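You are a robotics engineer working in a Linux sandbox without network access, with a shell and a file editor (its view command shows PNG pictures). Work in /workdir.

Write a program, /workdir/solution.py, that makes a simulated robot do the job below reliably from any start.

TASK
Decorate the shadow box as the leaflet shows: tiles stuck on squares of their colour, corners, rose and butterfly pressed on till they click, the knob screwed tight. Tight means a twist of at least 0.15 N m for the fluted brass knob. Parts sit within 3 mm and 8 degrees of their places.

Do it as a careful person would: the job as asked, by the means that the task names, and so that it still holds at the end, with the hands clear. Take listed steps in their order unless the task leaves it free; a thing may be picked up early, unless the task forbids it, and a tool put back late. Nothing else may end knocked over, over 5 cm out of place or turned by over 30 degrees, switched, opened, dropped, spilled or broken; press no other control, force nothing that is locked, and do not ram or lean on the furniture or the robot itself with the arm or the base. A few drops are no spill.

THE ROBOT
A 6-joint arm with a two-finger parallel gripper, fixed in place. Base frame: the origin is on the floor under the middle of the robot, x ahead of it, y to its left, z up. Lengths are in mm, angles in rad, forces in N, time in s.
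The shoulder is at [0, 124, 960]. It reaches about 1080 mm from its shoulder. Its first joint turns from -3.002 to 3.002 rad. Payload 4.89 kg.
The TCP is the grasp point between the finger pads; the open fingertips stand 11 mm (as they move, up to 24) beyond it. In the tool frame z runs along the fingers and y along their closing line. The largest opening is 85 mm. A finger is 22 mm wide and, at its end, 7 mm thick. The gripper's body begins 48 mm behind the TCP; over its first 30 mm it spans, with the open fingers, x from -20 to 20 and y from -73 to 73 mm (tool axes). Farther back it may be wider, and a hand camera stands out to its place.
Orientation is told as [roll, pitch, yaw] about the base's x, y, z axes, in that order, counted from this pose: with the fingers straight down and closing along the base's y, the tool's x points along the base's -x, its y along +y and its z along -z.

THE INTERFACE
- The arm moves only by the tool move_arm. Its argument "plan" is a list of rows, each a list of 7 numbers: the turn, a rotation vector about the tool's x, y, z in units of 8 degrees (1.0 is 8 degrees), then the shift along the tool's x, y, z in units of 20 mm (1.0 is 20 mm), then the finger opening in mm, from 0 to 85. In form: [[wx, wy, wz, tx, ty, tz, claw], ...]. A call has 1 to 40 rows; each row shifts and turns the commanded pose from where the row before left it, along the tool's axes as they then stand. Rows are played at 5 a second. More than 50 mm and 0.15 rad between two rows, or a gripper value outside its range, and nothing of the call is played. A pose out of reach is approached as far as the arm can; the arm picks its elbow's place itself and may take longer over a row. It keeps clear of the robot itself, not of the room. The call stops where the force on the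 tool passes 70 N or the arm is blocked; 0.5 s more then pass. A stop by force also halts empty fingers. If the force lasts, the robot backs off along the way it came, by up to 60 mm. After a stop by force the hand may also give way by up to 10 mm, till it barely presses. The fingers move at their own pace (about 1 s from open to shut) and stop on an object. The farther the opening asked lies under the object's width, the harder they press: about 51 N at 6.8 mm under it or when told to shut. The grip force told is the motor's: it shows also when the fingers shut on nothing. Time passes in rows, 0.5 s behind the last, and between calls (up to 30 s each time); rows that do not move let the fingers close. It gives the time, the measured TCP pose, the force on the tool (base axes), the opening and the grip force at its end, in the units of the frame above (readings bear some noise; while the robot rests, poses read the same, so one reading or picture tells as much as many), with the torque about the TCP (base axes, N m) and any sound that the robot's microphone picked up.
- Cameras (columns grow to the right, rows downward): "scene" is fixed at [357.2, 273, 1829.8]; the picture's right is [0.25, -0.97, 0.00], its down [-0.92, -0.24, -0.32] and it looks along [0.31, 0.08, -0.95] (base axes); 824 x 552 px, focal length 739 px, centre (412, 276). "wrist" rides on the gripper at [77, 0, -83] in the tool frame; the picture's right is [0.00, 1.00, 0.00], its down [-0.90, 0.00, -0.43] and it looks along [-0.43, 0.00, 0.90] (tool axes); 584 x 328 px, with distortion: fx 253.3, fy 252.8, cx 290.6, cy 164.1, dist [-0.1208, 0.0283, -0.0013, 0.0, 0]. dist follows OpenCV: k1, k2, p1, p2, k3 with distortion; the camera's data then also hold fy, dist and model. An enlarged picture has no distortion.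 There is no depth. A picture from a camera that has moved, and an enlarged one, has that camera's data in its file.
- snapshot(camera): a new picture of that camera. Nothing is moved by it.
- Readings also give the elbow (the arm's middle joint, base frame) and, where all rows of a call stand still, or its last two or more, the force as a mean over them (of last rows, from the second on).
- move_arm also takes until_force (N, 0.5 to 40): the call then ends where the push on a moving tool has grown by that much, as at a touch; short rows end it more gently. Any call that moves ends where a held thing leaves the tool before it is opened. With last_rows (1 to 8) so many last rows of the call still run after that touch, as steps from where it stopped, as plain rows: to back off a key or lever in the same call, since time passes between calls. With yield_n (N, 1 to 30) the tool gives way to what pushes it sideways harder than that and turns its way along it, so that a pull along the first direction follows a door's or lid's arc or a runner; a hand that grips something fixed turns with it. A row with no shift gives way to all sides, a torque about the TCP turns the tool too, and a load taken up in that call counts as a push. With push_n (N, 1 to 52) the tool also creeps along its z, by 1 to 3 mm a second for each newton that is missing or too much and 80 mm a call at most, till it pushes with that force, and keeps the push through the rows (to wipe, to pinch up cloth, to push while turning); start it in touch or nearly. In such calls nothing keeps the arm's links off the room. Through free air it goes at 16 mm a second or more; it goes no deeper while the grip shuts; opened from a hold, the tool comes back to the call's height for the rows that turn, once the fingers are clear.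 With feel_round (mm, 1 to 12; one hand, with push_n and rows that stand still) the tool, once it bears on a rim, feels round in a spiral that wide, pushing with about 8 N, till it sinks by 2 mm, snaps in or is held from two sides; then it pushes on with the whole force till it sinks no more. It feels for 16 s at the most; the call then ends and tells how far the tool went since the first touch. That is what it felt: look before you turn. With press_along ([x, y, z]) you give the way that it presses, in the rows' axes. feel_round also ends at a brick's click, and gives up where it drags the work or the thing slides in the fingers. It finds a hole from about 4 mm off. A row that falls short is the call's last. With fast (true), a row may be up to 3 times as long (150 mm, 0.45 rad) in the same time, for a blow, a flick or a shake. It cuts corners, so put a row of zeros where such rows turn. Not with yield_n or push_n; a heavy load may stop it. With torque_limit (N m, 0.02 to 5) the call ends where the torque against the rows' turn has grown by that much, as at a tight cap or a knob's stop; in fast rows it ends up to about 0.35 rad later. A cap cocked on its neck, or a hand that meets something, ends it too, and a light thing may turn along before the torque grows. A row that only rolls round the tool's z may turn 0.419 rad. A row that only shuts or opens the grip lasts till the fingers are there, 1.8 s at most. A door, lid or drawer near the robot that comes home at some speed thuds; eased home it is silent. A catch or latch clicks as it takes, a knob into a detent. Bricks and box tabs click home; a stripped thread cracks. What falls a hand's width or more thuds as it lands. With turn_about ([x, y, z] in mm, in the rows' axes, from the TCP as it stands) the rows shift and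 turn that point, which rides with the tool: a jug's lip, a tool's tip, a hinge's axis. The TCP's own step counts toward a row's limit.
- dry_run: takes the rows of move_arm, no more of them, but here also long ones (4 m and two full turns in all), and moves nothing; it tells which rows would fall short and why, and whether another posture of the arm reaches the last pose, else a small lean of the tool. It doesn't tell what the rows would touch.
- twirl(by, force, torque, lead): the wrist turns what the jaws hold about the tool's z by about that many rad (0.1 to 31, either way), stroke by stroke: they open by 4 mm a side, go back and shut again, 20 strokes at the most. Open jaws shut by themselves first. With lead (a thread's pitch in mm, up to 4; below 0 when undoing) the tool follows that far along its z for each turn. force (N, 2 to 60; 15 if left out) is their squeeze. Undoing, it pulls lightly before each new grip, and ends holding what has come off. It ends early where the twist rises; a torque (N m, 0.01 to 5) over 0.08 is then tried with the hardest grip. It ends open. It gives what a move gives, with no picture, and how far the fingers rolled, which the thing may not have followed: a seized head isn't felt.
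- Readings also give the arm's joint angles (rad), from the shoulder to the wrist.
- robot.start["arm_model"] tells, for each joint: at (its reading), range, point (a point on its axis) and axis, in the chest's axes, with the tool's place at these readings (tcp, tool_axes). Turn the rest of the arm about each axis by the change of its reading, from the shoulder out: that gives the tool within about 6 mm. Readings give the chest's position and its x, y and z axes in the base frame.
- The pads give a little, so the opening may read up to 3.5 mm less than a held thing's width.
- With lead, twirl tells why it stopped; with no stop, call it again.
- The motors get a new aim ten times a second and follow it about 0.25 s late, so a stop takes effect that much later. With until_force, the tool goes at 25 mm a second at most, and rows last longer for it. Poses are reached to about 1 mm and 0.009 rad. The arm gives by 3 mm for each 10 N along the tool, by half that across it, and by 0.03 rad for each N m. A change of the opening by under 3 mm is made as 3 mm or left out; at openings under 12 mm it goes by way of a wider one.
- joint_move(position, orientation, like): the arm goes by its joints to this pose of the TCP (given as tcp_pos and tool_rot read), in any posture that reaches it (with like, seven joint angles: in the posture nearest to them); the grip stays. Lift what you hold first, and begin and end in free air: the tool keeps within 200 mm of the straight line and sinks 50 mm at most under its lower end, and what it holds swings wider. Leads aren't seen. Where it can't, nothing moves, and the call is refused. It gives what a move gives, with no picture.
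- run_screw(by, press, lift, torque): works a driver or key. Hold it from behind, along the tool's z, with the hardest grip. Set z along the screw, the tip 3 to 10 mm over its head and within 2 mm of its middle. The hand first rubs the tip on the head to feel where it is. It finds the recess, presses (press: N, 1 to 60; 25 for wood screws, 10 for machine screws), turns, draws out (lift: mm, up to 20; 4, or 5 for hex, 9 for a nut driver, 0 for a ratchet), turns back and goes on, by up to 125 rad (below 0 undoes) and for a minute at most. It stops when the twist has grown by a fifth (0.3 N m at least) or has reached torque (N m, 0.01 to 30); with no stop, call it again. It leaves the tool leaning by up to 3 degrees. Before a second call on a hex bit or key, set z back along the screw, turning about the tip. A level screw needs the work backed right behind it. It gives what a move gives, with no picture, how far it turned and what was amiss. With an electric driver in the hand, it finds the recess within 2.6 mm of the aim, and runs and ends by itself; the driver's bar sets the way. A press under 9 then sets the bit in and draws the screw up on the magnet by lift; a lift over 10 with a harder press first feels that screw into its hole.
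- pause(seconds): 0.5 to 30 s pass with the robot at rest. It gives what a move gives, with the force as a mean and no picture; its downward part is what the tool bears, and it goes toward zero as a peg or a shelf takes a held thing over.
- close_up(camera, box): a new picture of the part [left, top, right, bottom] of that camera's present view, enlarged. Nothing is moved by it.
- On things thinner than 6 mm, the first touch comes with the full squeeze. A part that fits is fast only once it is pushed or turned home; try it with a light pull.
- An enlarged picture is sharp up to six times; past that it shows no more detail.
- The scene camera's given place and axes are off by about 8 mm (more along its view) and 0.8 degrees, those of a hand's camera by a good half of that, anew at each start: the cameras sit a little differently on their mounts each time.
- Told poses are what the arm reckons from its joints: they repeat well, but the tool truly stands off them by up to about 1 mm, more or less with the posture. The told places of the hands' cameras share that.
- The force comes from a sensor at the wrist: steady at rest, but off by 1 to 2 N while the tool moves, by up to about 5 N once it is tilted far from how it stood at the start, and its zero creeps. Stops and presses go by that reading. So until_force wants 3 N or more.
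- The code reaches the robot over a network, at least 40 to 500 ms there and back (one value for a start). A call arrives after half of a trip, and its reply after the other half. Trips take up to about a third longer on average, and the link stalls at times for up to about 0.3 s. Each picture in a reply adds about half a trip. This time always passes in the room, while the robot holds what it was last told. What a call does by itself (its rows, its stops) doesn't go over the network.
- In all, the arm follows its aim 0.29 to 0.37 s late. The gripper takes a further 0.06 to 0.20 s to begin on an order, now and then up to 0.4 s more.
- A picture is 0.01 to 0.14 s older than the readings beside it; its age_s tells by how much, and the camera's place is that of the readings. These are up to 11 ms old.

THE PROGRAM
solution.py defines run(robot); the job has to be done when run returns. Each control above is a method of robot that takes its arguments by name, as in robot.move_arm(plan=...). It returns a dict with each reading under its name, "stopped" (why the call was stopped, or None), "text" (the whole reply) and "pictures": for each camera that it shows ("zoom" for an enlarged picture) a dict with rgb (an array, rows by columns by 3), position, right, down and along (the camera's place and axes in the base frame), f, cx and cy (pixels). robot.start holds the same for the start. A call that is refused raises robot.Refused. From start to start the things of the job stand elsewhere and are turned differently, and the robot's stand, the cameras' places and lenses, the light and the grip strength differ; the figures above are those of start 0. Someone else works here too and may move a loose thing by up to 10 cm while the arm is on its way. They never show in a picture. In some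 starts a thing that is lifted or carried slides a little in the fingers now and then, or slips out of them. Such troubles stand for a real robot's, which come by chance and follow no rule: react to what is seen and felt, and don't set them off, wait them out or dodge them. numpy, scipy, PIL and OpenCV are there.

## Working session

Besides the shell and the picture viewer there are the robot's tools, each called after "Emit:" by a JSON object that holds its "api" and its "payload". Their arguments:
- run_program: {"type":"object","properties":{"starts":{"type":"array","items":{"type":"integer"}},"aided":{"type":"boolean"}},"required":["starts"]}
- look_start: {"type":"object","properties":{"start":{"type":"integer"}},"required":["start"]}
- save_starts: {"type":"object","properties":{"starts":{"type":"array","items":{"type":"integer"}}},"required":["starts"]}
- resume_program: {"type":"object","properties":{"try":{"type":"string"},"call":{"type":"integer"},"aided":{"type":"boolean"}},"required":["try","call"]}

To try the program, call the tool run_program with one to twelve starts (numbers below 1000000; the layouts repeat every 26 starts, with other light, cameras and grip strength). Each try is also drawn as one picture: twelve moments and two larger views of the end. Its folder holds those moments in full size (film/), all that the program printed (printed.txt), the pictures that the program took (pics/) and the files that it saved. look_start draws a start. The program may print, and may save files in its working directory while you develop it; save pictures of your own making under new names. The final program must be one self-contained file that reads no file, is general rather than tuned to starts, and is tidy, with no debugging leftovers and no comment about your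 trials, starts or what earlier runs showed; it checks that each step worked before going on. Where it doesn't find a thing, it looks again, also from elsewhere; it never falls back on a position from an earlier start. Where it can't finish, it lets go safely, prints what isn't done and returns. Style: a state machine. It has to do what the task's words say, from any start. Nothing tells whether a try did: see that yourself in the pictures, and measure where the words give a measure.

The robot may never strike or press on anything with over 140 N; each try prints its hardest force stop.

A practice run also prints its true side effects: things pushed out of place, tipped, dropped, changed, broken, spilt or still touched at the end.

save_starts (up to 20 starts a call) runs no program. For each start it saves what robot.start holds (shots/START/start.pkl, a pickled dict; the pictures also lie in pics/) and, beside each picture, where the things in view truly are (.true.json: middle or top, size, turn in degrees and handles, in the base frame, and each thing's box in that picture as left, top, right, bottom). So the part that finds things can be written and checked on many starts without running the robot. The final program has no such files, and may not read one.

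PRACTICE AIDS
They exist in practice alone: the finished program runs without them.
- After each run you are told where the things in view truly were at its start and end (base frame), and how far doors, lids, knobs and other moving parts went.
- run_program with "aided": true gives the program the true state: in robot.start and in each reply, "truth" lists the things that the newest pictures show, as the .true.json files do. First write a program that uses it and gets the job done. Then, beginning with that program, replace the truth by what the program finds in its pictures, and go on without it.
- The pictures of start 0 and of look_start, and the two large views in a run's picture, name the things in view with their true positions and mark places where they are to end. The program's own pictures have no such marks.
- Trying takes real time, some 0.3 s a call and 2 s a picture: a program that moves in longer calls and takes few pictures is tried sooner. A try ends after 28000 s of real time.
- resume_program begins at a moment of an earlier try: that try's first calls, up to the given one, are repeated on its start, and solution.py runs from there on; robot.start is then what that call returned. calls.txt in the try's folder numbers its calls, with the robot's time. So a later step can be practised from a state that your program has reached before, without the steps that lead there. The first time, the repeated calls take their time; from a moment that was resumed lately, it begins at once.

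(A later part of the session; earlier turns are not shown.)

```bash
cd /workdir; cat src/10_geometry.py src/20_kit.py src/30_arm.py
```

```text
from dataclasses import dataclass
from enum import Enum, auto
from functools import lru_cache
from itertools import product

import cv2
import numpy as np
from scipy import ndimage
from scipy.optimize import least_squares
from scipy.spatial import cKDTree
from scipy.spatial.transform import Rotation

UP = np.array([0.0, 0.0, 1.0])


class Setback(Exception):
    """A step did not work out; the state machine decides what to do next."""


# ---------------------------------------------------------------- geometry

def unit(v):
    v = np.asarray(v, float)
    return v / np.maximum(np.linalg.norm(v, axis=-1, keepdims=True), 1e-12)


def wrap(angle, period=2 * np.pi):
    return (angle + period / 2) % period - period / 2


def heading(angle):
    return np.array([np.cos(angle), np.sin(angle), 0.0])


def rotation(vector):
    return cv2.Rodrigues(np.asarray(vector, float))[0]


def rotation_vector(matrix):
    return Rotation.from_matrix(matrix).as_rotvec()


def angle_between(a, b):
    return float(np.arccos(np.clip(unit(a) @ unit(b), -1, 1)))


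def swing(a, b):
    """The smallest rotation that takes direction a to direction b."""
    return rotation(unit(np.cross(a, b)) * angle_between(a, b))


def frame(origin=(0, 0, 0), axes=None, yaw=0.0):
    pose = np.eye(4)
    pose[:3, :3] = rotation(UP * yaw) if axes is None else axes
    pose[:3, 3] = origin
    return pose


def inverse(pose):
    return frame(-pose[:3, :3].T @ pose[:3, 3], pose[:3, :3].T)


def apply(pose, points):
    return np.asarray(points, float) @ pose[:3, :3].T + pose[:3, 3]


def shifted(pose, offset):
    return frame(pose[:3, 3] + offset, pose[:3, :3])


def nudged(pose, step):
    """The pose shifted by step[:3] and turned about its origin by step[3:]."""
    return frame(pose[:3, 3] + step[:3], rotation(step[3:]) @ pose[:3, :3])


def difference(pose, other):
    """The step that nudges other onto pose."""
    return np.r_[pose[:3, 3] - other[:3, 3], rotation_vector(pose[:3, :3] @ other[:3, :3].T)]


def yaw_of(pose):
    return float(np.arctan2(pose[1, 0], pose[0, 0]))


def tilt_of(pose):
    return angle_between(pose[:3, 2], UP)


def grid(*axes):
    return np.stack(np.meshgrid(*axes, indexing="ij"), -1).reshape(-1, len(axes)).astype(float)


# ---------------------------------------------------------------- the kit

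def rectangle(half_x, half_y=None):
    return np.array([[1, 1], [-1, 1], [-1, -1], [1, -1]]) * [half_x, half_y or half_x]


def circle(radius, count=36):
    angles = np.arange(count) * 2 * np.pi / count
    return radius * np.c_[np.cos(angles), np.sin(angles)]


def mirrored(half, signs):
    return np.vstack([half, np.array(half)[::-1] * signs])


def raised(outline, height):
    return np.c_[outline, np.full(len(outline), float(height))]


def prism(outline, bottom, top):
    return np.array([raised(outline, bottom), raised(outline, top)])


def turned(*profile):
    return np.array([raised(circle(radius), height) for radius, height in profile])


def along_edges(starts, ends, spacing):
    """Points along straight edges, and the direction of the edge at each."""
    counts = np.int32(np.ceil(np.linalg.norm(ends - starts, axis=1) / spacing))
    points = [a + (b - a) * (k + 0.5) / n for a, b, n in zip(starts, ends, counts) for k in range(n)]
    return np.reshape(points, (-1, 3)), np.repeat(unit(ends - starts), counts, axis=0)


class Shape:
    """A body made of solids, each a stack of rings. Marks are rings that show within its outline."""

    def __init__(self, *solids, marks=()):
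        self.solids = solids
        self.corners = np.vstack([solid.reshape(-1, 3) for solid in solids])
        self.middle = (self.corners.min(0) + self.corners.max(0)) / 2
        self.radius = np.linalg.norm(self.corners - self.middle, axis=1).max()
        self.height = self.corners[:, 2].max()
        self.widest = max(solids[0][::-1], key=lambda ring: cv2.contourArea(np.float32(ring[:, :2])))
        spacing = self.radius / 50
        pairs = [(s, np.roll(s, 1, axis=1)) for s in solids] + [(s[:-1], s[1:]) for s in solids]
        starts, ends = (np.vstack([pair[k].reshape(-1, 3) for pair in pairs]) for k in (0, 1))
        self.points = along_edges(starts, ends, spacing)[0]
        self.marks = [along_edges(ring, np.roll(ring, 1, axis=0), 2 * spacing) for ring in marks]


@dataclass(frozen=True, eq=False)
class Kind:
    """A kind of part. Its frame has the origin under its middle or its hole, and z up."""

    name: str
    colours: tuple
    shape: Shape
    width: float       # between the pads
    waist: float       # the height at which the pads take it
    floor: float       # the height that the fingertips stay above
    closings: tuple    # the directions, in degrees, along which the fingers may close
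    symmetry: int = 1  # how many ways round it may sit
    spots: tuple = (0,)

    @property
    def tile(self):
        return self.shape is TILE_SHAPE

    @property
    def face(self):
        """The shape and the colours by which it is known when it lies on the table."""
        return (TILE_TOP, (f"{self.colours[0]} top",)) if self.tile else (self.shape, self.colours)

    @property
    def round(self):
        return len(self.closings) > 4


@dataclass(eq=False)
class Part:
    kind: Kind
    pose: np.ndarray
    score: float = 1.0


@dataclass(eq=False)
class Place:
    """Where on the box a part belongs, and at which step of the leaflet."""

    step: int
    kind: Kind
    seat: np.ndarray
    entry: float = 0.0  # how high over its seat the part meets its pin or the stud
    pin: tuple = ()     # where a brass pin stands, seen from the seat
    done: bool = False


BOX_HALF, BOX_OPENING, BOX_HEIGHT, BOX_DEPTH = 127.0, 79.0, 36.0, 30.0
BOARD_HALF, BOARD_APART, BOARD_HEIGHT = (140.0, 100.0), 280.0, 8.0
SQUARES = np.array([(-103, y) for y in range(-60, 61, 30)] + [(x, -103) for x in range(-60, 61, 30)], float)
POST_RADIUS, POST_TOP, STUD_HEIGHT = 11.0, -9.1, 20.0
ANY_WAY = tuple(range(0, 360, 15))

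BOX_TOP = Shape(*(prism((rectangle(BOX_HALF, (BOX_HALF - BOX_OPENING) / 2) + (0, (BOX_HALF + BOX_OPENING) / 2))
                        @ rotation(UP * side * np.pi / 2)[:2, :2], -0.1, 0) for side in range(4)))
PIN = Shape(turned((2.5, 0), (2.5, 5), (1.4, 7)))
TILE_SHAPE = Shape(np.array([raised(rectangle(half), z) for half, z in ((10.2, 0), (11, 0.8), (11, 8.2), (10.2, 9))]))
TILE_TOP = Shape(prism(rectangle(10.7), 8.4, 8.6))
CORNER_SHAPE = Shape(prism([(-16.4, -16.4), (30.4, -16.4), (27.3, -7.7), (16.9, -3.7), (10.3, 10.3),
                            (-3.7, 16.9), (-7.7, 27.3), (-16.4, 30.4)], 0, 2.6),
                     turned((7.5, 2.6), (7.5, 11)), marks=[raised(circle(7.5), 11)])
TRIM_SHAPE = Shape(prism(mirrored(mirrored([(61.8, 0), (53.8, 6.9), (50.8, 12.4), (44, 16.7), (38, 14.8)], (-1, 1)), (1, -1)),
                         0, 6.0))
KNOB_SHAPE = Shape(turned((9, 0), (9, 3), (6.3, 4.5), (6.3, 8.5), (12.2, 13.5), (14.5, 17), (14.7, 25),
                          (12, 28.7), (6, 30.6), (1, 31)))
ROSE_SHAPE = Shape(turned((15.2, 0), (16.8, 3), (16.9, 7), (14, 10), (9, 13), (3, 15)))
BUTTERFLY_SHAPE = Shape(prism(mirrored([(1.2, 12.4), (2.9, 10), (2.6, 7), (4, 7), (9, 14), (16, 18.7), (23.8, 21.2),
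                                        (27.5, 17.5), (28.8, 10.5), (27, 4.7), (24, 0.7), (19, -1.7), (22.5, -6),
                                        (23.8, -12.3), (19.5, -18), (13.2, -20.6), (8.5, -18), (4.3, -12.6),
                                        (2.3, -12.6), (0, -20)], (-1, 1)), 0, 2.5),
                        turned((7, 2.5), (7, 11.7), (3, 13.5)), marks=[raised(circle(7), 11.7)])

TILES = {colour: Kind(f"{colour} tile", (colour, "dark"), TILE_SHAPE, 22, 5, 1.5, (0, 90, 180, 270), 4)
         for colour in ("pink", "teal")}
CORNER = Kind("corner", ("pewter", "dark"), CORNER_SHAPE, 15, 8, 4.2, ANY_WAY)
TRIM = Kind("keyhole trim", ("brass",), TRIM_SHAPE, 30, 4, 1.3, (90, 270), spots=(0, -12, 12, -24, 24))
KNOB = Kind("knob", ("brass",), KNOB_SHAPE, 29.5, 21, 11, ANY_WAY, 24)
ROSE = Kind("rose", ("purple",), ROSE_SHAPE, 34, 4.5, 1.5, ANY_WAY, 24)
BUTTERFLY = Kind("butterfly", ("copper",), BUTTERFLY_SHAPE, 14, 8, 4.2, ANY_WAY)
CLICKS = (CORNER, ROSE, BUTTERFLY)
KINDS = (TRIM, ROSE, BUTTERFLY, KNOB, *TILES.values(), CORNER)


def leaflet(square_colours):
    """The places on the box, in the order of the leaflet's steps."""
    pegs = [(rotation(UP * yaw) @ (-109, -109, 0), yaw) for yaw in np.arange(4) * np.pi / 2]
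    return ([Place(2, TILES[colour], frame((x, y, 0))) for (x, y), colour in zip(SQUARES, square_colours)]
            + [Place(3, CORNER, frame(origin, yaw=yaw), PIN.height, (0, 0, 0)) for origin, yaw in pegs]
            + [Place(4, TRIM, frame((0, 103, 0)), STUD_HEIGHT, (38, 0, 0)),
               Place(5, KNOB, frame((-28, 103, TRIM_SHAPE.height)), STUD_HEIGHT - TRIM_SHAPE.height),
               Place(6, ROSE, frame((-30, -27.3, POST_TOP)), PIN.height, (0, 0, 0)),
               Place(6, BUTTERFLY, frame((30, 30, POST_TOP)), PIN.height, (0, 0, 0))])


# ---------------------------------------------------------------- the arm

TIP = 24.0
ROW_TURN = np.radians(8)
ROW_SHIFT = 20.0
MAX_ROWS = 40
GIVE = np.array([0.12, 0.12, 0.3])  # mm for each newton
MOUNT = frame((76.9, 0, -83), np.array([[0, -0.9028, -0.4301], [1, 0, 0], [0, -0.4301, 0.9028]]))


def tip_length(opening):
    """How far the fingertips stand beyond the TCP."""
    return float(np.interp(opening, [0, 13, 22, 28, 34, 45, 60, 85],
                           [23.8, 24.2, 24.1, 23.8, 23.3, 22.0, 19.1, 10.9]))


class Kinematics:
    """Closed-form posture of the arm, elbow up, from the robot's own arm model."""

    def __init__(self, start):
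        model = start["arm_model"]
        points = np.array(model["point"]) + start["chest position"]
        tcp = np.array(model["tcp"]) + start["chest position"]
        side, link, along = (np.array(model["axis"][k]) for k in (1, 5, 6))
        self.base = points[0]
        self.offset = (points[5] - points[0]) @ side
        self.wrist_width = (points[5] - points[4]) @ side
        self.upper, self.fore = (np.linalg.norm(np.cross(points[k + 1] - points[k], side))
                                 for k in (2, 3))
        self.wrist_link = abs((points[6] - points[5]) @ link)
        self.hand = (tcp - points[5]) @ along
        self.max_roll = model["range"][6][1] - 0.06

    def outward(self, point):
        return unit((np.asarray(point) - self.base) * [1, 1, 0])

    def _wrist(self, tcp, along):
        centre = tcp - self.hand * along
        x, y = centre[:2] - self.base[:2]
        swivel = np.arctan2(y, x) - np.arcsin(min(1.0, self.offset / np.hypot(x, y)))
        side = heading(swivel + np.pi / 2)
        return centre, side, unit(np.cross(along, side))

    def roll(self, pose):
        """The angle of the last joint: 0 with the camera on the robot's side."""
        link = self._wrist(pose[:3, 3], pose[:3, 2])[2]
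        return float(np.arctan2(link @ pose[:3, 1], -link @ pose[:3, 0]))

    def pose(self, tcp, along, roll):
        x = rotation(along * roll) @ -self._wrist(tcp, along)[2]
        return frame(tcp, np.column_stack([x, np.cross(along, x), along]))

    def _forearm_end(self, pose):
        centre, side, link = self._wrist(pose[:3, 3], pose[:3, 2])
        knee = centre - self.wrist_link * link
        return centre, knee, side, knee - self.offset * side - self.base

    def slack(self, pose):
        """How much farther the arm could stretch."""
        return self.upper + self.fore - np.linalg.norm(self._forearm_end(pose)[3])

    def reaches(self, pose, margin=4.0):
        _, _, side, span = self._forearm_end(pose)
        return (self.slack(pose) >= margin and span @ np.cross(side, UP) > 150
                and abs(side @ pose[:3, 2]) < 0.9 and abs(self.roll(pose)) <= self.max_roll)

    def links(self, pose):
        """Points along the wrist and the near half of the forearm."""
        centre, knee, side, span = self._forearm_end(pose)
        end = knee - self.wrist_width * side
        return np.array([centre, centre + 70 * pose[:3, 2], knee, (knee + end) / 2, end,
                         end - 30 * side, end - 100 * unit(span), end - 200 * unit(span)])

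    def between(self, start, end, step, turn=0.14):
        """Poses that lead the fingertips straight from start to end within the joints' ranges."""
        tips = [apply(pose, (0, 0, TIP)) for pose in (start, end)]
        rolls = [self.roll(start), self.roll(end)]

        def at(share):
            along = unit(start[:3, 2] * (1 - share) + end[:3, 2] * share)
            tip = tips[0] * (1 - share) + tips[1] * share
            return self.pose(tip - TIP * along, along, rolls[0] * (1 - share) + rolls[1] * share)

        probes = [at(share) for share in np.linspace(0, 1, 7)]
        steps = np.array([difference(b, a) for a, b in zip(probes, probes[1:])])
        count = 6 * max(np.linalg.norm(steps[:, :3], axis=1).max() / step,
                        np.linalg.norm(steps[:, 3:], axis=1).max() / turn)
        count = max(1, int(np.ceil(count)))
        return [at((k + 1) / count) for k in range(count)]


class Arm:
    """Moves the tool to poses in the base frame and keeps the latest readings."""

    def __init__(self, robot):
        self.robot = robot
        self.kinematics = Kinematics(robot.start)
        self.bias = np.zeros(3)
        self.bias_samples = 0
        self.zero = np.zeros(3)
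        self.heard = ""
        self.read(robot.start)
        self.aim = self.pose
        self.claw = min(85.0, self.width)

    def read(self, reply):
        self.reply = reply
        self.width = reply["grip_width"]
        self.force = np.array(reply.get("mean force", reply["ft_force"])) - self.zero
        self.heard += "".join(line for line in reply["text"].splitlines() if line.startswith("heard"))
        return reply

    @property
    def pose(self):
        axes = Rotation.from_euler("xyz", self.reply["tool_rot"]).as_matrix() @ np.diag([-1, 1, -1])
        return frame(self.bias + self.reply["tcp_pos"], axes)

    def agree_with(self, pose):
        """Brings the TCP readings into line with the pose that the hand camera's data give."""
        self.bias_samples = min(self.bias_samples + 1, 12)
        change = (pose[:3, 3] - self.pose[:3, 3]) / self.bias_samples
        self.bias = self.bias + change
        self.aim = shifted(self.aim, change)

    def play(self, poses, **options):
        """Plays one row for each pose; tells why the arm stopped early, if it did."""
        for first in range(0, len(poses), MAX_ROWS):
            chain = [self.aim] + poses[first:first + MAX_ROWS]
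            steps = [inverse(a) @ b for a, b in zip(chain, chain[1:])]
            rows = [np.r_[rotation_vector(s[:3, :3]) / ROW_TURN, s[:3, 3] / ROW_SHIFT, self.claw]
                    for s in steps]
            stopped = self.read(self.robot.move_arm(plan=np.round(rows, 6).tolist(), **options))["stopped"]
            self.aim = chain[-1]
            if stopped or "push_n" in options:
                self.aim = shifted(self.pose, -GIVE * self.force * ("push_n" in options))
                return stopped
        return None

    def move(self, *waypoints, step=42.0):
        """Goes through free air and comes to rest at the last waypoint."""
        poses = []
        for start, end in zip((self.aim,) + waypoints, waypoints):
            poses += self.kinematics.between(start, end, step)
        stopped = self.play(poses + [poses[-1]] * 2)
        error = difference(self.pose, self.aim)
        if stopped or np.linalg.norm(error[:3]) > 8 or np.linalg.norm(error[3:]) > 0.06:
            self.aim = self.pose
            raise Setback(f"the arm did not get there ({stopped or 'it fell short'})")
        self.aim = nudged(self.aim, error * 0.5)

    def settle(self, pose, tolerance=0.25):
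        """Goes to a pose nearby and trims away what the joints' friction leaves over."""
        for _ in range(5):
            self.move(pose, step=10.0)
            if np.linalg.norm((apply(self.pose, (0, 0, TIP)) - apply(pose, (0, 0, TIP)))[:2]) < tolerance:
                break

    def feel(self, offset, force, step=1.0):
        """Shifts the tool slowly till it meets this force; tells whether it did."""
        count = max(1, int(np.ceil(np.linalg.norm(offset) / step)))
        poses = [shifted(self.aim, offset * (k + 1) / count) for k in range(count)]
        return bool(self.play(poses, until_force=force))

    def tare(self):
        """Takes the force that is read now, in free air, for none."""
        self.zero = self.zero + self.force
        self.force = np.zeros(3)

    def bear(self, push):
        """Leans straight down on something fixed with this force, as the springy arm allows."""
        for _ in range(8):
            excess = self.force - push * UP
            if abs(excess[2]) < 1 + 0.08 * push:
                break
            pose = shifted(self.aim, np.clip(GIVE * excess, (-1, -1, -8), (1, 1, 8)))
            self.play(self.kinematics.between(self.aim, pose, 2.0) + [pose] * 2)

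    def rest(self, rows=2, **options):
        return self.play([self.aim] * rows, **options)

    def grip(self, opening):
        self.claw = float(np.clip(opening, 0, 85))
        self.rest()
```

```bash
cd /workdir; cat src/70_terrain.py src/75_planning.py
```

```text
# ---------------------------------------------------------------- keeping clear

TABLE = np.array([[-190, -500], [400, -500], [400, 600], [-190, 600]])
LEAFLET = np.array([(x, y, z) for x, z in ((142, 0), (272, 266)) for y in (-208, 208)])
HEAP_HEIGHT = 70.0
USUAL_TABLE_HEIGHT = 730.0
NOTHING = np.zeros((0, 3))


def ball(radius):
    directions = grid(*[(-1, 0, 1)] * 3)
    return radius * unit(directions[directions.any(1)])


def hand_points(opening):
    """Points round the gripper and its camera, and how much room each is to have beneath it."""
    tip, inner = tip_length(opening), opening / 2
    tips = grid(np.linspace(-11, 11, 7), [inner, inner + 4, inner + 8], [tip])
    finger = np.vstack([grid([-12, 0, 12], [inner, inner + 14], [tip - 15]),
                        grid([-16, 0, 16], [inner + 10, inner + 28], [tip - 36])])
    body = np.vstack([grid([-22, 22], [0, 30, 55 + opening / 4], [-45]),
                      grid([-40, 0, 40], [0, 40, 72], [-80]),
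                      ball(28) + (82, 0, -93), ball(28) + (-52, 0, -120)])
    points = np.vstack([tips, finger, body])
    room = np.repeat([0.5, 2.0, 5.0], [len(tips), len(finger), len(body)])
    return np.vstack([points, points * [1, -1, 1]]), np.r_[room, room]


class Terrain:
    """A map, in 1 mm cells, of how high things stand on the table."""

    ORIGIN = np.array([-420, -720])

    def __init__(self, desk):
        self.to_desk = inverse(desk)
        self.cells = np.full((900, 1440), desk[2, 3], np.float32)

    def index(self, points):
        return np.int32(np.round(apply(self.to_desk, points)[..., :2] - self.ORIGIN))

    def add(self, points, grow=0):
        """Raises the ground under a convex body to the height of its top."""
        polygon = cv2.convexHull(self.index(points))[:, 0]
        low, high = np.maximum(polygon.min(0) - grow - 1, 0), np.maximum(polygon.max(0) + grow + 2, 0)
        window = self.cells[low[0]:high[0], low[1]:high[1]]
        if window.size:
            mask = np.zeros(window.shape, np.uint8)
            polygon = [np.int32(polygon - low)[:, ::-1]]
            cv2.fillPoly(mask, polygon, 1)
            cv2.polylines(mask, polygon, True, 1, max(2 * grow, 1))
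            window[mask > 0] = np.maximum(window[mask > 0], points[:, 2].max())

    def add_shape(self, shape, pose, grow):
        for solid in shape.solids:
            self.add(apply(pose, solid.reshape(-1, 3)), grow)

    def height(self, points):
        index = np.clip(self.index(points), 0, np.array(self.cells.shape) - 1)
        return self.cells[index[..., 0], index[..., 1]]

    def room(self, points):
        return points[..., 2] - self.height(points)


class Bench:
    """What is known of the table and the things on it."""

    def __init__(self, desk, box):
        self.desk = desk
        self.box = box
        self.places = []
        self.loose = []
        self.heaps = []

    def ground(self, grow=0):
        """What a part may lie on."""
        terrain = Terrain(self.desk)
        for side in (-1, 1):
            terrain.add(apply(self.desk, raised(rectangle(*BOARD_HALF) + (0, side * BOARD_APART), BOARD_HEIGHT)))
        terrain.add(apply(self.box, raised(rectangle(BOX_HALF), -BOX_DEPTH)))
        terrain.add_shape(BOX_TOP, self.box, grow)
        return terrain

    def fixed(self, grow=1):
        """All that the hand must not touch."""
        terrain = self.ground(grow)
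        for place in self.places:
            if place.done:
                terrain.add_shape(place.kind.shape, self.box @ place.seat, grow)
            elif place.entry:
                terrain.add(apply(self.box @ place.seat, raised(circle(POST_RADIUS), 0)), grow)
                if place.kind is KNOB:
                    terrain.add(apply(self.box @ place.seat, raised(circle(3), place.entry)), grow)
                else:
                    terrain.add_shape(PIN, self.box @ place.seat @ frame(place.pin), grow)
        for share in np.linspace(0.02, 1, 50):
            ledge = LEAFLET[:2] + share * (LEAFLET[2:] - LEAFLET[:2])
            terrain.add(apply(self.desk, np.vstack([ledge, ledge + (150, 0, 0)])), 10)
        for wall in (grid([TABLE[1, 0], 480], [-720, 720], [900]), grid([-420, 480], [TABLE[2, 1], 720], [900])):
            terrain.add(apply(self.desk, wall))
        for heap in self.heaps:
            terrain.add(heap)
        return terrain

    def crowded(self, grow, without=None):
        """The same with the loose parts."""
        terrain = self.fixed(grow)
        for part in self.loose:
            if part is not without:
                terrain.add_shape(part.kind.shape, part.pose, grow + 2)
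        return terrain

    def over_box(self, point):
        return abs(apply(inverse(self.box), point)[:2]).max() < BOX_HALF

    def on_table(self, point, margin=0.0):
        local = apply(inverse(self.desk), point)[..., :2]
        return np.all((local > TABLE[0] + margin) & (local < TABLE[2] - margin), axis=-1)


# ---------------------------------------------------------------- planning moves

GAP = 4.5
HOVER = 45.0
STRAIGHT = 0.2


@lru_cache(maxsize=None)
def grips(kind):
    """Poses of the tool in a part's frame, with a cost for leaning and for a shallow hold; cheapest first."""
    found = []
    for closing, lean, spot, rise in product(kind.closings, np.radians(np.arange(-130, 131, 5)), kind.spots,
                                             (0, 1.2, 2.4)):
        if abs(lean) > 1.3 and kind is not KNOB:
            continue
        y = heading(np.radians(closing))
        z = rotation(y * lean) @ -UP
        x = np.cross(y, z)
        tip = np.array([spot, 0, kind.waist]) + (kind.waist - kind.floor) * z
        if kind is not KNOB:
            tip += x * np.sign(x[2]) * min(6, 15 * abs(lean))
            tip[2] = kind.floor + 11 * abs(x[2])
        cost = 10 * abs(lean) + 0.8 * rise + 0.05 * abs(spot)
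        if kind is BUTTERFLY:
            cost += 4 * y[1] ** 2
            tip[2] += 1.5 * ramp(abs(y[1]), 0.3, 0.5)
        tool = frame(tip + rise * UP - tip_length(kind.width) * z, np.column_stack([x, y, z]))
        found.append((cost, tool, spot))
    return sorted(found, key=lambda grip: grip[0])


def lean_of(held):
    """The angle between the fingers and the axis of a part, from its pose in the tool's frame."""
    return angle_between(held[:3, 2], -UP)


class Planner:
    """Chooses poses and ways that the arm reaches and that touch nothing."""

    def __init__(self, arm, bench):
        self.arm = arm
        self.kinematics = arm.kinematics
        self.bench = bench
        self.link = ball(52)

    def room(self, tool, terrain, hand):
        """The least room to spare under the hand and the wrist."""
        points, wanted = hand
        links = self.kinematics.links(tool)[:, None] + self.link
        return min((terrain.room(apply(tool, points)) - wanted).min(), terrain.room(links).min())

    def free(self, tool, terrain, hand, margin=6.0):
        return self.kinematics.reaches(tool, margin) and self.room(tool, terrain, hand) >= 0

    def above(self, tool, lift):
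        """The pose lifted, and drawn in where the arm would not reach it otherwise."""
        tool = shifted(tool, lift * UP)
        for _ in range(60):
            if self.kinematics.slack(tool) < 2:
                tool = shifted(tool, -2 * self.kinematics.outward(tool[:3, 3]))
        return tool

    def route(self, end, load=NOTHING):
        """Waypoints to a pose: up, across at the lowest safe height, and down."""
        kinematics, start = self.kinematics, self.arm.aim
        terrain = self.bench.crowded(10)
        np.maximum(terrain.cells, self.bench.desk[2, 3] + BOARD_HEIGHT + KNOB_SHAPE.height, out=terrain.cells)
        hand = np.vstack([hand_points(self.arm.width)[0], hand_points(self.arm.claw)[0], load]), 10.0
        tips = np.array([apply(pose, (0, 0, TIP)) for pose in (start, end)])
        halfway = apply(inverse(self.bench.desk), tips.mean(0))
        front = apply(self.bench.desk, (-70, np.clip(halfway[1], -330, 330), 0))
        for height, detour in sorted(product((55, 70, 90, 115, 150, 200, 260, 330), (0, 1)),
                                     key=lambda option: option[0] + 70 * option[1]):
            heights = np.maximum(tips[:, 2], self.bench.desk[2, 3] + height)
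            way = [self.above(pose, lift) for pose, lift in zip((start, end), heights - tips[:, 2])]
            if detour:
                turning = np.r_[front[:2], heights.mean() + TIP]
                way[1:1] = [kinematics.pose(turning, pose[:3, 2], kinematics.roll(pose)) for pose in way]
            legs = (pose for a, b in zip(way, way[1:]) for pose in kinematics.between(a, b, 15))
            if all(kinematics.slack(pose) > 0 and self.room(pose, terrain, hand) >= 0 for pose in legs):
                return way + [end]
        raise Setback("there is no clear way")

    def vantages(self, point, distance, sides=(0.0,), roll=0.0):
        """Tool poses that show a point to the hand camera, at these places across its picture."""
        kinematics, terrain = self.kinematics, self.bench.crowded(10)
        sight = self.bench.fixed()
        hand = hand_points(self.arm.claw)[0], 22.0
        options = []
        for lean, turn in product(np.arange(-0.3, 1.0, 0.1), np.linspace(-2.8, 2.8, 15)):
            tool = kinematics.pose(point + 150 * UP, unit(np.tan(lean) * kinematics.outward(point) - UP), turn)
            tools = [shifted(tool, point - apply(tool @ MOUNT, distance * unit((side, -0.18, 1)))) for side in sides]
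            eyes = np.array([apply(pose, MOUNT[:3, 3]) for pose in tools])
            rays = point + (eyes - point) * np.linspace(0.1, 1, 30)[:, None, None]
            cost = (3 * max(angle_between(eyes.mean(0) - point, UP), 0.3) + abs(lean) + 0.4 * abs(turn - roll)
                    + 2 * (sight.room(rays).min(0) < 8).sum())
            options.append((cost, tools))
        for _, tools in sorted(options, key=lambda option: option[0]):
            if all(self.free(tool, terrain, hand) for tool in tools):
                return tools
        raise Setback("there is nowhere to look from")

    def seatings(self, place, held, terrain):
        """The ways round, as poses in the box's frame, in which a part held like this can be put on; best first."""
        kind, found = place.kind, []
        hand = hand_points(kind.width + 2 * GAP)
        for yaw in np.arange(kind.symmetry) * 2 * np.pi / kind.symmetry:
            seat = place.seat @ frame(yaw=yaw)
            tool = self.bench.box @ seat @ inverse(held)
            roll = self.kinematics.roll(tool)
            if abs(roll) < self.kinematics.max_roll - 0.08 and self.free(shifted(tool, 2 * UP), terrain, hand, 10):
                found.append((0.3 * abs(roll), seat))
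        return sorted(found, key=lambda option: option[0])

    def grasp(self, part, places):
        """The best way to take a part: the tool's pose, the opening, and the part's pose between the fingers."""
        kind, pose = part.kind, part.pose
        terrains = self.bench.fixed(), self.bench.crowded(1, without=part)
        opening = kind.width + 2 * GAP
        options = [(*self.best_grip(kind, pose, grips(kind), opening, places, terrains), opening, pose)]
        if kind is TRIM and options[0][0] > 13:
            options += self.swivels(part, terrains)
        _, tool, opening, pose = min(options, key=lambda option: option[0])
        if tool is None:
            raise Setback(f"the fingers cannot get at the {kind.name}")
        return tool, opening, inverse(tool) @ pose

    def swivels(self, part, terrains):
        """Grasps that come down askew over a long part, wide open, and swivel it as they shut."""
        kind = part.kind
        for spot, skew in product(kind.spots, np.radians((-50, -40, -28, -15, 15, 28, 40, 50))):
            sweep = [part.pose @ frame((spot, 0, 0), yaw=skew * share) @ frame((-spot, 0, 0)) for share in (0.4, 0.7, 1)]
            rim = np.vstack([apply(pose, kind.shape.points[::6]) for pose in sweep])
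            opening = (kind.width + 2 * GAP) / np.cos(skew) + 20 * np.tan(abs(skew))
            there = [grip for grip in grips(kind) if grip[2] == spot]
            cost, tool = self.best_grip(kind, sweep[-1], there, opening, [], terrains)
            in_the_way = np.clip(-terrains[0].room(rim) - 1.5, 0, 10).mean()
            yield cost + 2 + abs(skew) * (3 + 0.1 * abs(spot)) + 12 * in_the_way, tool, opening, sweep[-1]

    def best_grip(self, kind, pose, choice, opening, places, terrains):
        """The cost and the tool pose of the best of these grips; best is one that also serves to put the part on."""
        fixed, crowded = terrains
        hand, shut = hand_points(opening), hand_points(kind.width)
        best_cost, best = np.inf, None
        for cost, grip, _ in choice:
            if cost >= best_cost:
                break
            tool = pose @ grip
            if tool[2, 2] > -0.5 or not self.free(tool, fixed, shut):
                continue
            way_in = [tool @ frame((0, 0, -back)) for back in (0, 8, 20, HOVER)]
            cost += 0.3 * abs(self.kinematics.roll(tool)) + 0.5 * angle_between(tool[:3, 2], -UP)
            if cost >= best_cost or not all(self.free(step, fixed, hand) for step in way_in):
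                continue
            cost += 2 * max((crowded.room(apply(step, hand[0])) < 0).sum() for step in way_in)
            held = inverse(grip)
            direct = places if lean_of(held) < STRAIGHT else []
            cost += min((seat[0] for place in direct for seat in self.seatings(place, held, fixed)), default=4)
            if cost < best_cost:
                best_cost, best = cost, tool
        return best_cost, best

    def resting_place(self, kind, held):
        """A tool pose that lays the held part on clear, level ground in easy reach, upright if it can."""
        kinematics, terrain = self.kinematics, self.bench.crowded(4)
        hand = hand_points(kind.width + 2 * GAP)
        now = self.arm.pose @ held
        patch = np.vstack([raised(circle(r), 0) for r in np.arange(1, max(kind.shape.radius + 14, 40), 6)])
        spots = []
        for spot in apply(self.bench.desk, grid(np.arange(-120, 81, 12), np.arange(-440, 441, 12), [0])):
            heights = terrain.height(spot + patch)
            slack = kinematics.slack(kinematics.pose(spot + 40 * UP, -UP, 0))
            if np.ptp(heights) < 0.1 and slack > 25 and np.linalg.norm((spot - self.bench.box[:3, 3])[:2]) > BOX_HALF:
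                cost = np.linalg.norm(spot - now[:3, 3]) + abs(apply(inverse(self.bench.desk), spot)[0] + 30)
                spots.append((cost, np.r_[spot[:2], heights[0]]))
        spots = [spot for _, spot in sorted(spots, key=lambda option: option[0])[:120:3]]
        level = unit(now[:3, 2] * [1, 1, 0])
        for axis, spot in product((UP, level), spots):
            options = []
            for yaw in np.radians(np.arange(-180, 180, 15)):
                pose = frame(axes=rotation(UP * yaw) @ swing(now[:3, 2], axis) @ now[:3, :3])
                under = np.r_[apply(pose, kind.shape.middle)[:2], apply(pose, kind.shape.corners)[:, 2].min()]
                tool = shifted(pose, spot - under) @ inverse(held)
                if tool[2, 2] < -0.25 and all(self.free(shifted(tool, up * UP), terrain, hand) for up in (3, HOVER)):
                    options.append((abs(yaw) + 5 * pose[:3, 2] @ kinematics.outward(spot), tool))
            if options:
                return min(options, key=lambda option: option[0])[1]
        raise Setback(f"there is no room to lay the {kind.name} down")
```

```bash
cd /workdir; cat src/80_eyes.py src/85_hand.py
```

```text
# ---------------------------------------------------------------- looking

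AGREES = 0.62


class Eyes:
    """Takes the hand camera to things and measures them."""

    # Roll, lean outward and sideways, and place across the picture of each view of the dots.
    DOT_VIEWS = ((0, 0, 0, 0.35), (0, 0.4, 0, -0.3), (-1.5, 0, 0.3, 0), (0, -0.3, 0, 0), (1.5, 0, -0.3, 0),
                 (2.7, 0.2, 0, 0))

    def __init__(self, robot, arm, bench, planner):
        self.robot = robot
        self.arm = arm
        self.bench = bench
        self.planner = planner
        self.camera = HandCamera(robot, arm)

    def look_from(self, tool, point, radius):
        self.arm.move(*self.planner.route(tool))
        return self.camera.look(point, radius)

    def find_box(self):
        """Finds the box and the boards roughly, with the fixed camera."""
        scene = Picture(self.robot.snapshot(camera="scene")["pictures"]["scene"])
        base = self.arm.kinematics.base
        plane = frame((base[0] + 450, base[1], USUAL_TABLE_HEIGHT + BOX_HEIGHT))
        score, box = find_frame(scene, plane, 900, np.radians(np.arange(0, 90, 5)))
        if score < 0.4:
            raise Setback("the box is not in sight")
        away = box[:3, 3] - base
        plane = frame(box[:3, 3] - (BOX_HEIGHT - BOARD_HEIGHT) * UP, yaw=np.arctan2(away[1], away[0]))
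        boards = find_boards(scene, plane, 560, 4.0, np.radians(np.arange(-80, 80, 2)))[1]
        self.bench.box, self.bench.desk = box, shifted(boards, -BOARD_HEIGHT * UP)

    def study_box(self):
        """Measures the box and the hand camera's seat, and reads the colours of the squares."""
        kinematics, camera, centre = self.arm.kinematics, self.camera, self.bench.box[:3, 3]
        camera.correction, camera.white = np.eye(4), np.ones(3)
        terrain, hand = self.bench.fixed(), (hand_points(self.arm.claw)[0], 30.0)
        outward, views = kinematics.outward(centre), []
        for roll, lean, sideways, side in self.DOT_VIEWS:
            for more in np.arange(0, 0.6, 0.05):
                along = unit(np.tan(lean + more) * outward + np.tan(sideways) * np.cross(UP, outward) - UP)
                tool = kinematics.pose(centre + 200 * UP, along, roll)
                tool = shifted(tool, centre - apply(tool @ MOUNT, 295 * unit((side, -0.2, 1))))
                if self.planner.free(tool, terrain, hand):
                    picture = self.look_from(tool, centre, 145)
                    views.append((picture, find_dots(picture, centre)))
                    break
        views = [view for view in views if view[1]]
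        colours = {number: colour for _, dots in views for number, _, colour in dots}
        if len(views) < 4 or len(colours) < len(SQUARES):
            raise Setback("the box's squares do not show")
        correction, box, error = calibrate(views, centre[2])
        if error > 0.8:
            raise Setback("the views of the box disagree")
        blank = apply(box, grid([-118, -90, 90, 118], [-90, 90], [0]))
        tints = np.vstack([sample(blur(p.rgb, 2), p.project(blank)[None])[0] for p, _ in views])
        camera.correction, camera.white = correction, np.median(tints / (tints[:, 1:2] + 1e-3), axis=0)
        self.bench.box = box
        self.bench.desk[2, 3] = box[2, 3] - BOX_HEIGHT
        return [colours[number] for number in range(len(SQUARES))]

    def square_on(self, point):
        """The roll at which the picture's long side lies along the table."""
        return -float(np.arcsin(self.arm.kinematics.outward(point) @ -self.bench.desk[:3, 1]))

    def study_boards(self):
        """Measures where the two boards lie, and with them the table."""
        desk, middles = self.bench.desk, []
        for side in (1, -1):
            plane = desk @ frame((0, side * BOARD_APART, BOARD_HEIGHT))
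            tool, = self.planner.vantages(plane[:3, 3], 460, roll=self.square_on(plane[:3, 3]))
            picture = self.look_from(tool, plane[:3, 3], 200)
            score, board = find_boards(picture, plane, 240, 1.5, np.radians(np.arange(-8, 8.1, 0.5)), sides=(0,))
            middles.append(board[:3, 3])
        across = middles[0] - middles[1]
        if abs(np.linalg.norm(across) - 2 * BOARD_APART) > 15:
            raise Setback("the boards do not show")
        self.bench.desk = frame(np.mean(middles, 0) - BOARD_HEIGHT * UP, yaw=np.arctan2(-across[0], across[1]))

    def survey(self, point, turn=0.0, lost=()):
        """Renews what is known of the loose things round a point; lost kinds are looked for on the box, too."""
        bench = self.bench
        point = np.r_[point[:2], bench.desk[2, 3] + BOARD_HEIGHT / 2]
        tool, = self.planner.vantages(point + BOX_HEIGHT * UP, 380, roll=self.square_on(point) + turn)
        picture = self.look_from(tool, point, 150)
        picture.hide(apply(bench.desk, (LEAFLET[:, None] + ball(6)).reshape(-1, 3)))
        for place in bench.places:
            if place.done:
                picture.hide(apply(bench.box @ place.seat, (place.kind.shape.corners[:, None] + ball(3)).reshape(-1, 3)))

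        def in_view(pose, kind):
            return picture.clear(picture.project(apply(pose, kind.shape.widest))).mean() > 0.85

        found = []
        for kind in lost:
            for score, pose in search(picture, kind, bench.box[:3, 3], 190, 1.5, 2, colour=-1):
                if score > 0.45 and bench.over_box(pose[:3, 3]) and in_view(pose, kind):
                    found.append(Part(kind, pose, min(score, 1) + 0.3))
        picture.hide(apply(bench.box, prism(rectangle(BOX_HALF + 2), -BOX_HEIGHT, 0).reshape(-1, 3)))
        self.note_heaps(picture, point)
        for kind in KINDS:
            for score, pose in search(picture, kind, point, 330, 1.5, 7):
                if score > 0.42 and bench.on_table(pose[:3, 3], 8) and in_view(pose, kind):
                    found.append(Part(kind, pose, score))
        found += [part for part in bench.loose if not in_view(part.pose, part.kind)
                  and not bench.over_box(part.pose[:3, 3])]
        bench.loose = []
        for part in sorted(found, key=lambda part: -part.score):
            if all(np.linalg.norm((apply(other.pose, other.kind.shape.points * 0.6) - part.pose[:3, 3])[:, :2],
                                  axis=1).min() > 12 for other in bench.loose):
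                bench.loose.append(part)

    def note_heaps(self, picture, point):
        """A yellow patch far wider than the brass parts is the cloth: no part, and not to be touched."""
        cell, half = 3.0, 330
        plane = frame(point + 15 * UP)
        yellow = np.uint8(picture.plan_view(colour_score(picture, "brass"), plane, half, cell) > 0.4)
        labels = ndimage.label(yellow)[0]
        for label in np.unique(labels[ndimage.distance_transform_edt(yellow) * cell > 24]):
            body = ndimage.binary_opening(labels == label, np.ones((14, 14)))
            body = ndimage.binary_dilation(body, iterations=8, mask=labels == label)
            if body.any():
                outline = cv2.convexHull(np.int32(np.argwhere(body)))[:, 0] * cell - half
                picture.hide(apply(plane, raised(outline, 0)))
                self.bench.heaps.append(apply(plane, raised(outline, HEAP_HEIGHT - 20)))

    def locate(self, part, turn=0.0):
        """Measures how a loose part lies, from two sides; gives the views."""
        kind = part.kind
        point = apply(part.pose, kind.shape.middle)
        tools = self.planner.vantages(point, 205 + kind.shape.radius, (-0.5, 0.5), turn)
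        tools.sort(key=lambda tool: np.linalg.norm(tool[:3, 3] - self.arm.aim[:3, 3]))
        views = [View(self.look_from(tool, point, kind.shape.radius + 20), kind.face[1]) for tool in tools]
        pose, agreement = resting_pose(kind, views, part.pose, self.bench.ground())
        if agreement < AGREES:
            raise Setback(f"no {kind.name} lies where one seemed to")
        part.pose = keyhole_forward(views, pose) if kind is TRIM else pose
        return views

    def view_of(self, shape, colours, pose, margin=12.0):
        return View(self.camera.look(apply(pose, shape.middle), shape.radius + margin), colours)

    def glance(self, shape, colours, pose, turns=True):
        """Looks from where the hand is at a thing that may have slid a little: its pose and the agreement."""
        return fit(shape, [self.view_of(shape, colours, pose)], pose, sliding(pose, 2, 0.1 if turns else 1e-4), 2.0)

    def in_hand(self, kind, held):
        """How a part sits between the fingers, and how well the picture bears that out."""
        view = self.view_of(kind.shape, kind.colours, self.arm.pose @ held)
        tool = view.picture.tool
        pose = tool @ held
        across = np.r_[unit(np.cross(tool[:3, 1], pose[:3, 2])) * 2, 0, 0, 0]
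        freedom = [across] if kind.tile else sliding(pose, 2, 0.1 if kind.symmetry == 1 else 1e-4)
        seen, agreement = fit(kind.shape, [view], pose, np.array(freedom), 2.0)
        return inverse(tool) @ seen, agreement

    def box_near(self, place):
        """The box's pose as it shows from here, made exact at a place by the pin there."""
        box = self.bench.box
        view = View(self.camera.look(apply(box, place.seat[:3, 3]), 400), ("light",))
        box, agreement = fit(BOX_TOP, [view], box, sliding(box, 3, 0.02), 3.0)
        if agreement < 0.5:
            return None
        if place.pin:
            pin = box @ place.seat @ frame(place.pin)
            seen, agreement = self.glance(PIN, ("dark",), pin, turns=False)
            if agreement > 0.8:
                box = shifted(box, seen[:3, 3] - pin[:3, 3])
        return box

    def find_box_again(self, load):
        """Finds the box after it has been moved."""
        box = self.bench.box
        tool, = self.planner.vantages(box[:3, 3], 440, roll=self.square_on(box[:3, 3]))
        self.arm.move(*self.planner.route(tool, load))
        picture = self.camera.look(box[:3, 3], 400)
        rough = find_frame(picture, box, 300, np.radians(np.arange(-44, 45, 2)))[1]
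        box, agreement = fit(BOX_TOP, [View(picture, ("light",))], rough, sliding(rough, 5, 0.03), 5.0)
        if agreement < 0.35:
            raise Setback("the box does not show")
        self.bench.box = box


# ---------------------------------------------------------------- handling

TOUCH = 4.0
STICKING = (15.0,)
CLICKING = (16.0, 30.0, 42.0, 54.0)
TIGHT = 0.25
THREAD_PITCH = 1.0


class Hand:
    """Takes, carries and fastens one part at a time."""

    def __init__(self, robot, arm, planner):
        self.robot = robot
        self.arm = arm
        self.planner = planner
        self.kind = None
        self.held = None  # the part's pose in the tool's frame

    @property
    def holding(self):
        return self.held is not None and abs(self.arm.width - self.kind.width) < 5

    @property
    def load(self):
        return apply(self.held, self.kind.shape.corners) if self.holding else NOTHING

    def height_over(self, seat):
        return (self.arm.pose @ self.held)[2, 3] - seat[2, 3]

    def carry(self, tool):
        self.arm.move(*self.planner.route(tool, self.load))

    def reach_for(self, tool, opening):
        self.arm.claw = opening
        self.arm.move(*self.planner.route(tool @ frame((0, 0, -HOVER))), tool @ frame((0, 0, -24)))

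    def take(self, kind, tool, held):
        """Goes the last of the way, shuts the fingers and lifts."""
        arm = self.arm
        arm.settle(tool @ frame((0, 0, -20)), 0.5)
        if arm.feel(20 * tool[:3, 2], 2 * TOUCH, step=2.5):
            if (tool[:3, 3] - arm.pose[:3, 3]) @ tool[:3, 2] > 3:
                raise Setback(f"the fingers met something on the way to the {kind.name}")
            arm.move(shifted(arm.aim, 0.8 * UP))
        arm.rest()
        self.kind, self.held = kind, inverse(arm.pose) @ tool @ held
        self.held[1, 3] = 0
        arm.grip(kind.width - 10)
        if not self.holding:
            raise Setback(f"the fingers did not get the {kind.name}")
        self.lift()

    def lift(self):
        """Lifts the held part; one that turns out to be fast on the box is left there."""
        arm = self.arm
        if self.planner.bench.over_box(arm.pose[:3, 3]) and arm.feel(12 * UP, TOUCH + max(arm.force[2], 0)):
            self.let_go()
            raise Setback(f"the {self.kind.name} is caught on the box")
        arm.move(self.planner.above(arm.aim, 30), step=10.0)

    def let_go(self, back=HOVER):
        arm = self.arm
        self.held = None
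        arm.grip(max(arm.claw, arm.width + 2 * GAP))
        arm.move(self.planner.above(arm.aim @ frame((0, 0, -back)), 0), step=12.0)

    def lay_down(self):
        """Lays the part on level ground and tells its pose there."""
        tool = self.planner.resting_place(self.kind, self.held)
        self.carry(shifted(tool, 14 * UP))
        self.arm.feel(-22 * UP, TOUCH, step=1.2)
        pose = self.arm.pose @ self.held
        self.let_go()
        return pose

    def put_on(self, seat, entry):
        """Lowers the part over its pin or stud till it bears on something; feels for the hole if need be."""
        arm = self.arm
        tool = seat @ inverse(self.held)
        arm.move(shifted(tool, (entry + 18) * UP), step=15.0)
        arm.settle(shifted(tool, (entry + 4) * UP))
        arm.tare()
        arm.heard = ""
        if not arm.feel(-(entry + 9) * UP, TOUCH, step=0.9):
            raise Setback(f"the {self.kind.name} met nothing where the box should be")
        arm.bear(1.5 * TOUCH)
        if entry and self.height_over(seat) > entry - 3:
            arm.rest(push_n=10, feel_round=5)
            arm.bear(TOUCH)
            if self.height_over(seat) > entry - 3:
                raise Setback(f"the {self.kind.name} did not find its hole")

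    @property
    def clicked(self):
        return "snap" in self.arm.heard or "click" in self.arm.heard

    def press(self, pushes):
        """Presses harder and harder, till the last push or a click."""
        for push in pushes:
            self.arm.bear(push)
            if self.clicked:
                return
        self.arm.rest(4)

    def press_with_fingertips(self, seat, pushes):
        """Presses on the part that was just let go, and tells by how much it then stands too high."""
        arm = self.arm
        arm.grip(0)
        axes = swing(arm.aim[:3, 2], -UP) @ arm.aim[:3, :3]
        tool = frame(apply(seat, (self.kind.shape.height + tip_length(0)) * UP), axes)
        arm.move(shifted(tool, 9 * UP), step=8.0)
        arm.tare()
        if not arm.feel(-13 * UP, TOUCH, step=1.5):
            raise Setback(f"the {self.kind.name} is not under the fingertips")
        self.press(pushes)
        excess = arm.pose[2, 3] - tool[2, 3]
        arm.move(self.planner.above(tool, 30), step=5.0)
        arm.grip(70)
        return excess

    def twirl(self, turns, **options):
        arm = self.arm
        reply = arm.read(self.robot.twirl(by=2 * np.pi * turns, lead=np.sign(turns) * THREAD_PITCH, **options))
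        arm.aim, arm.claw = arm.pose, arm.width
        return reply

    def screw(self):
        """Turns the knob down its stud till the twist is there."""
        self.arm.bear(TOUCH / 2)
        self.held = None
        for _ in range(5):
            if "rose to the torque" in self.twirl(3, force=20, torque=TIGHT)["text"]:
                return
        raise Setback("the knob does not get tight")

    def unscrew(self, tool):
        """Takes a knob that has jammed off its stud again, and leaves it standing there."""
        self.arm.claw = KNOB.width + 2 * GAP
        self.arm.move(tool, step=8.0)
        self.twirl(-4.5, force=40)
```

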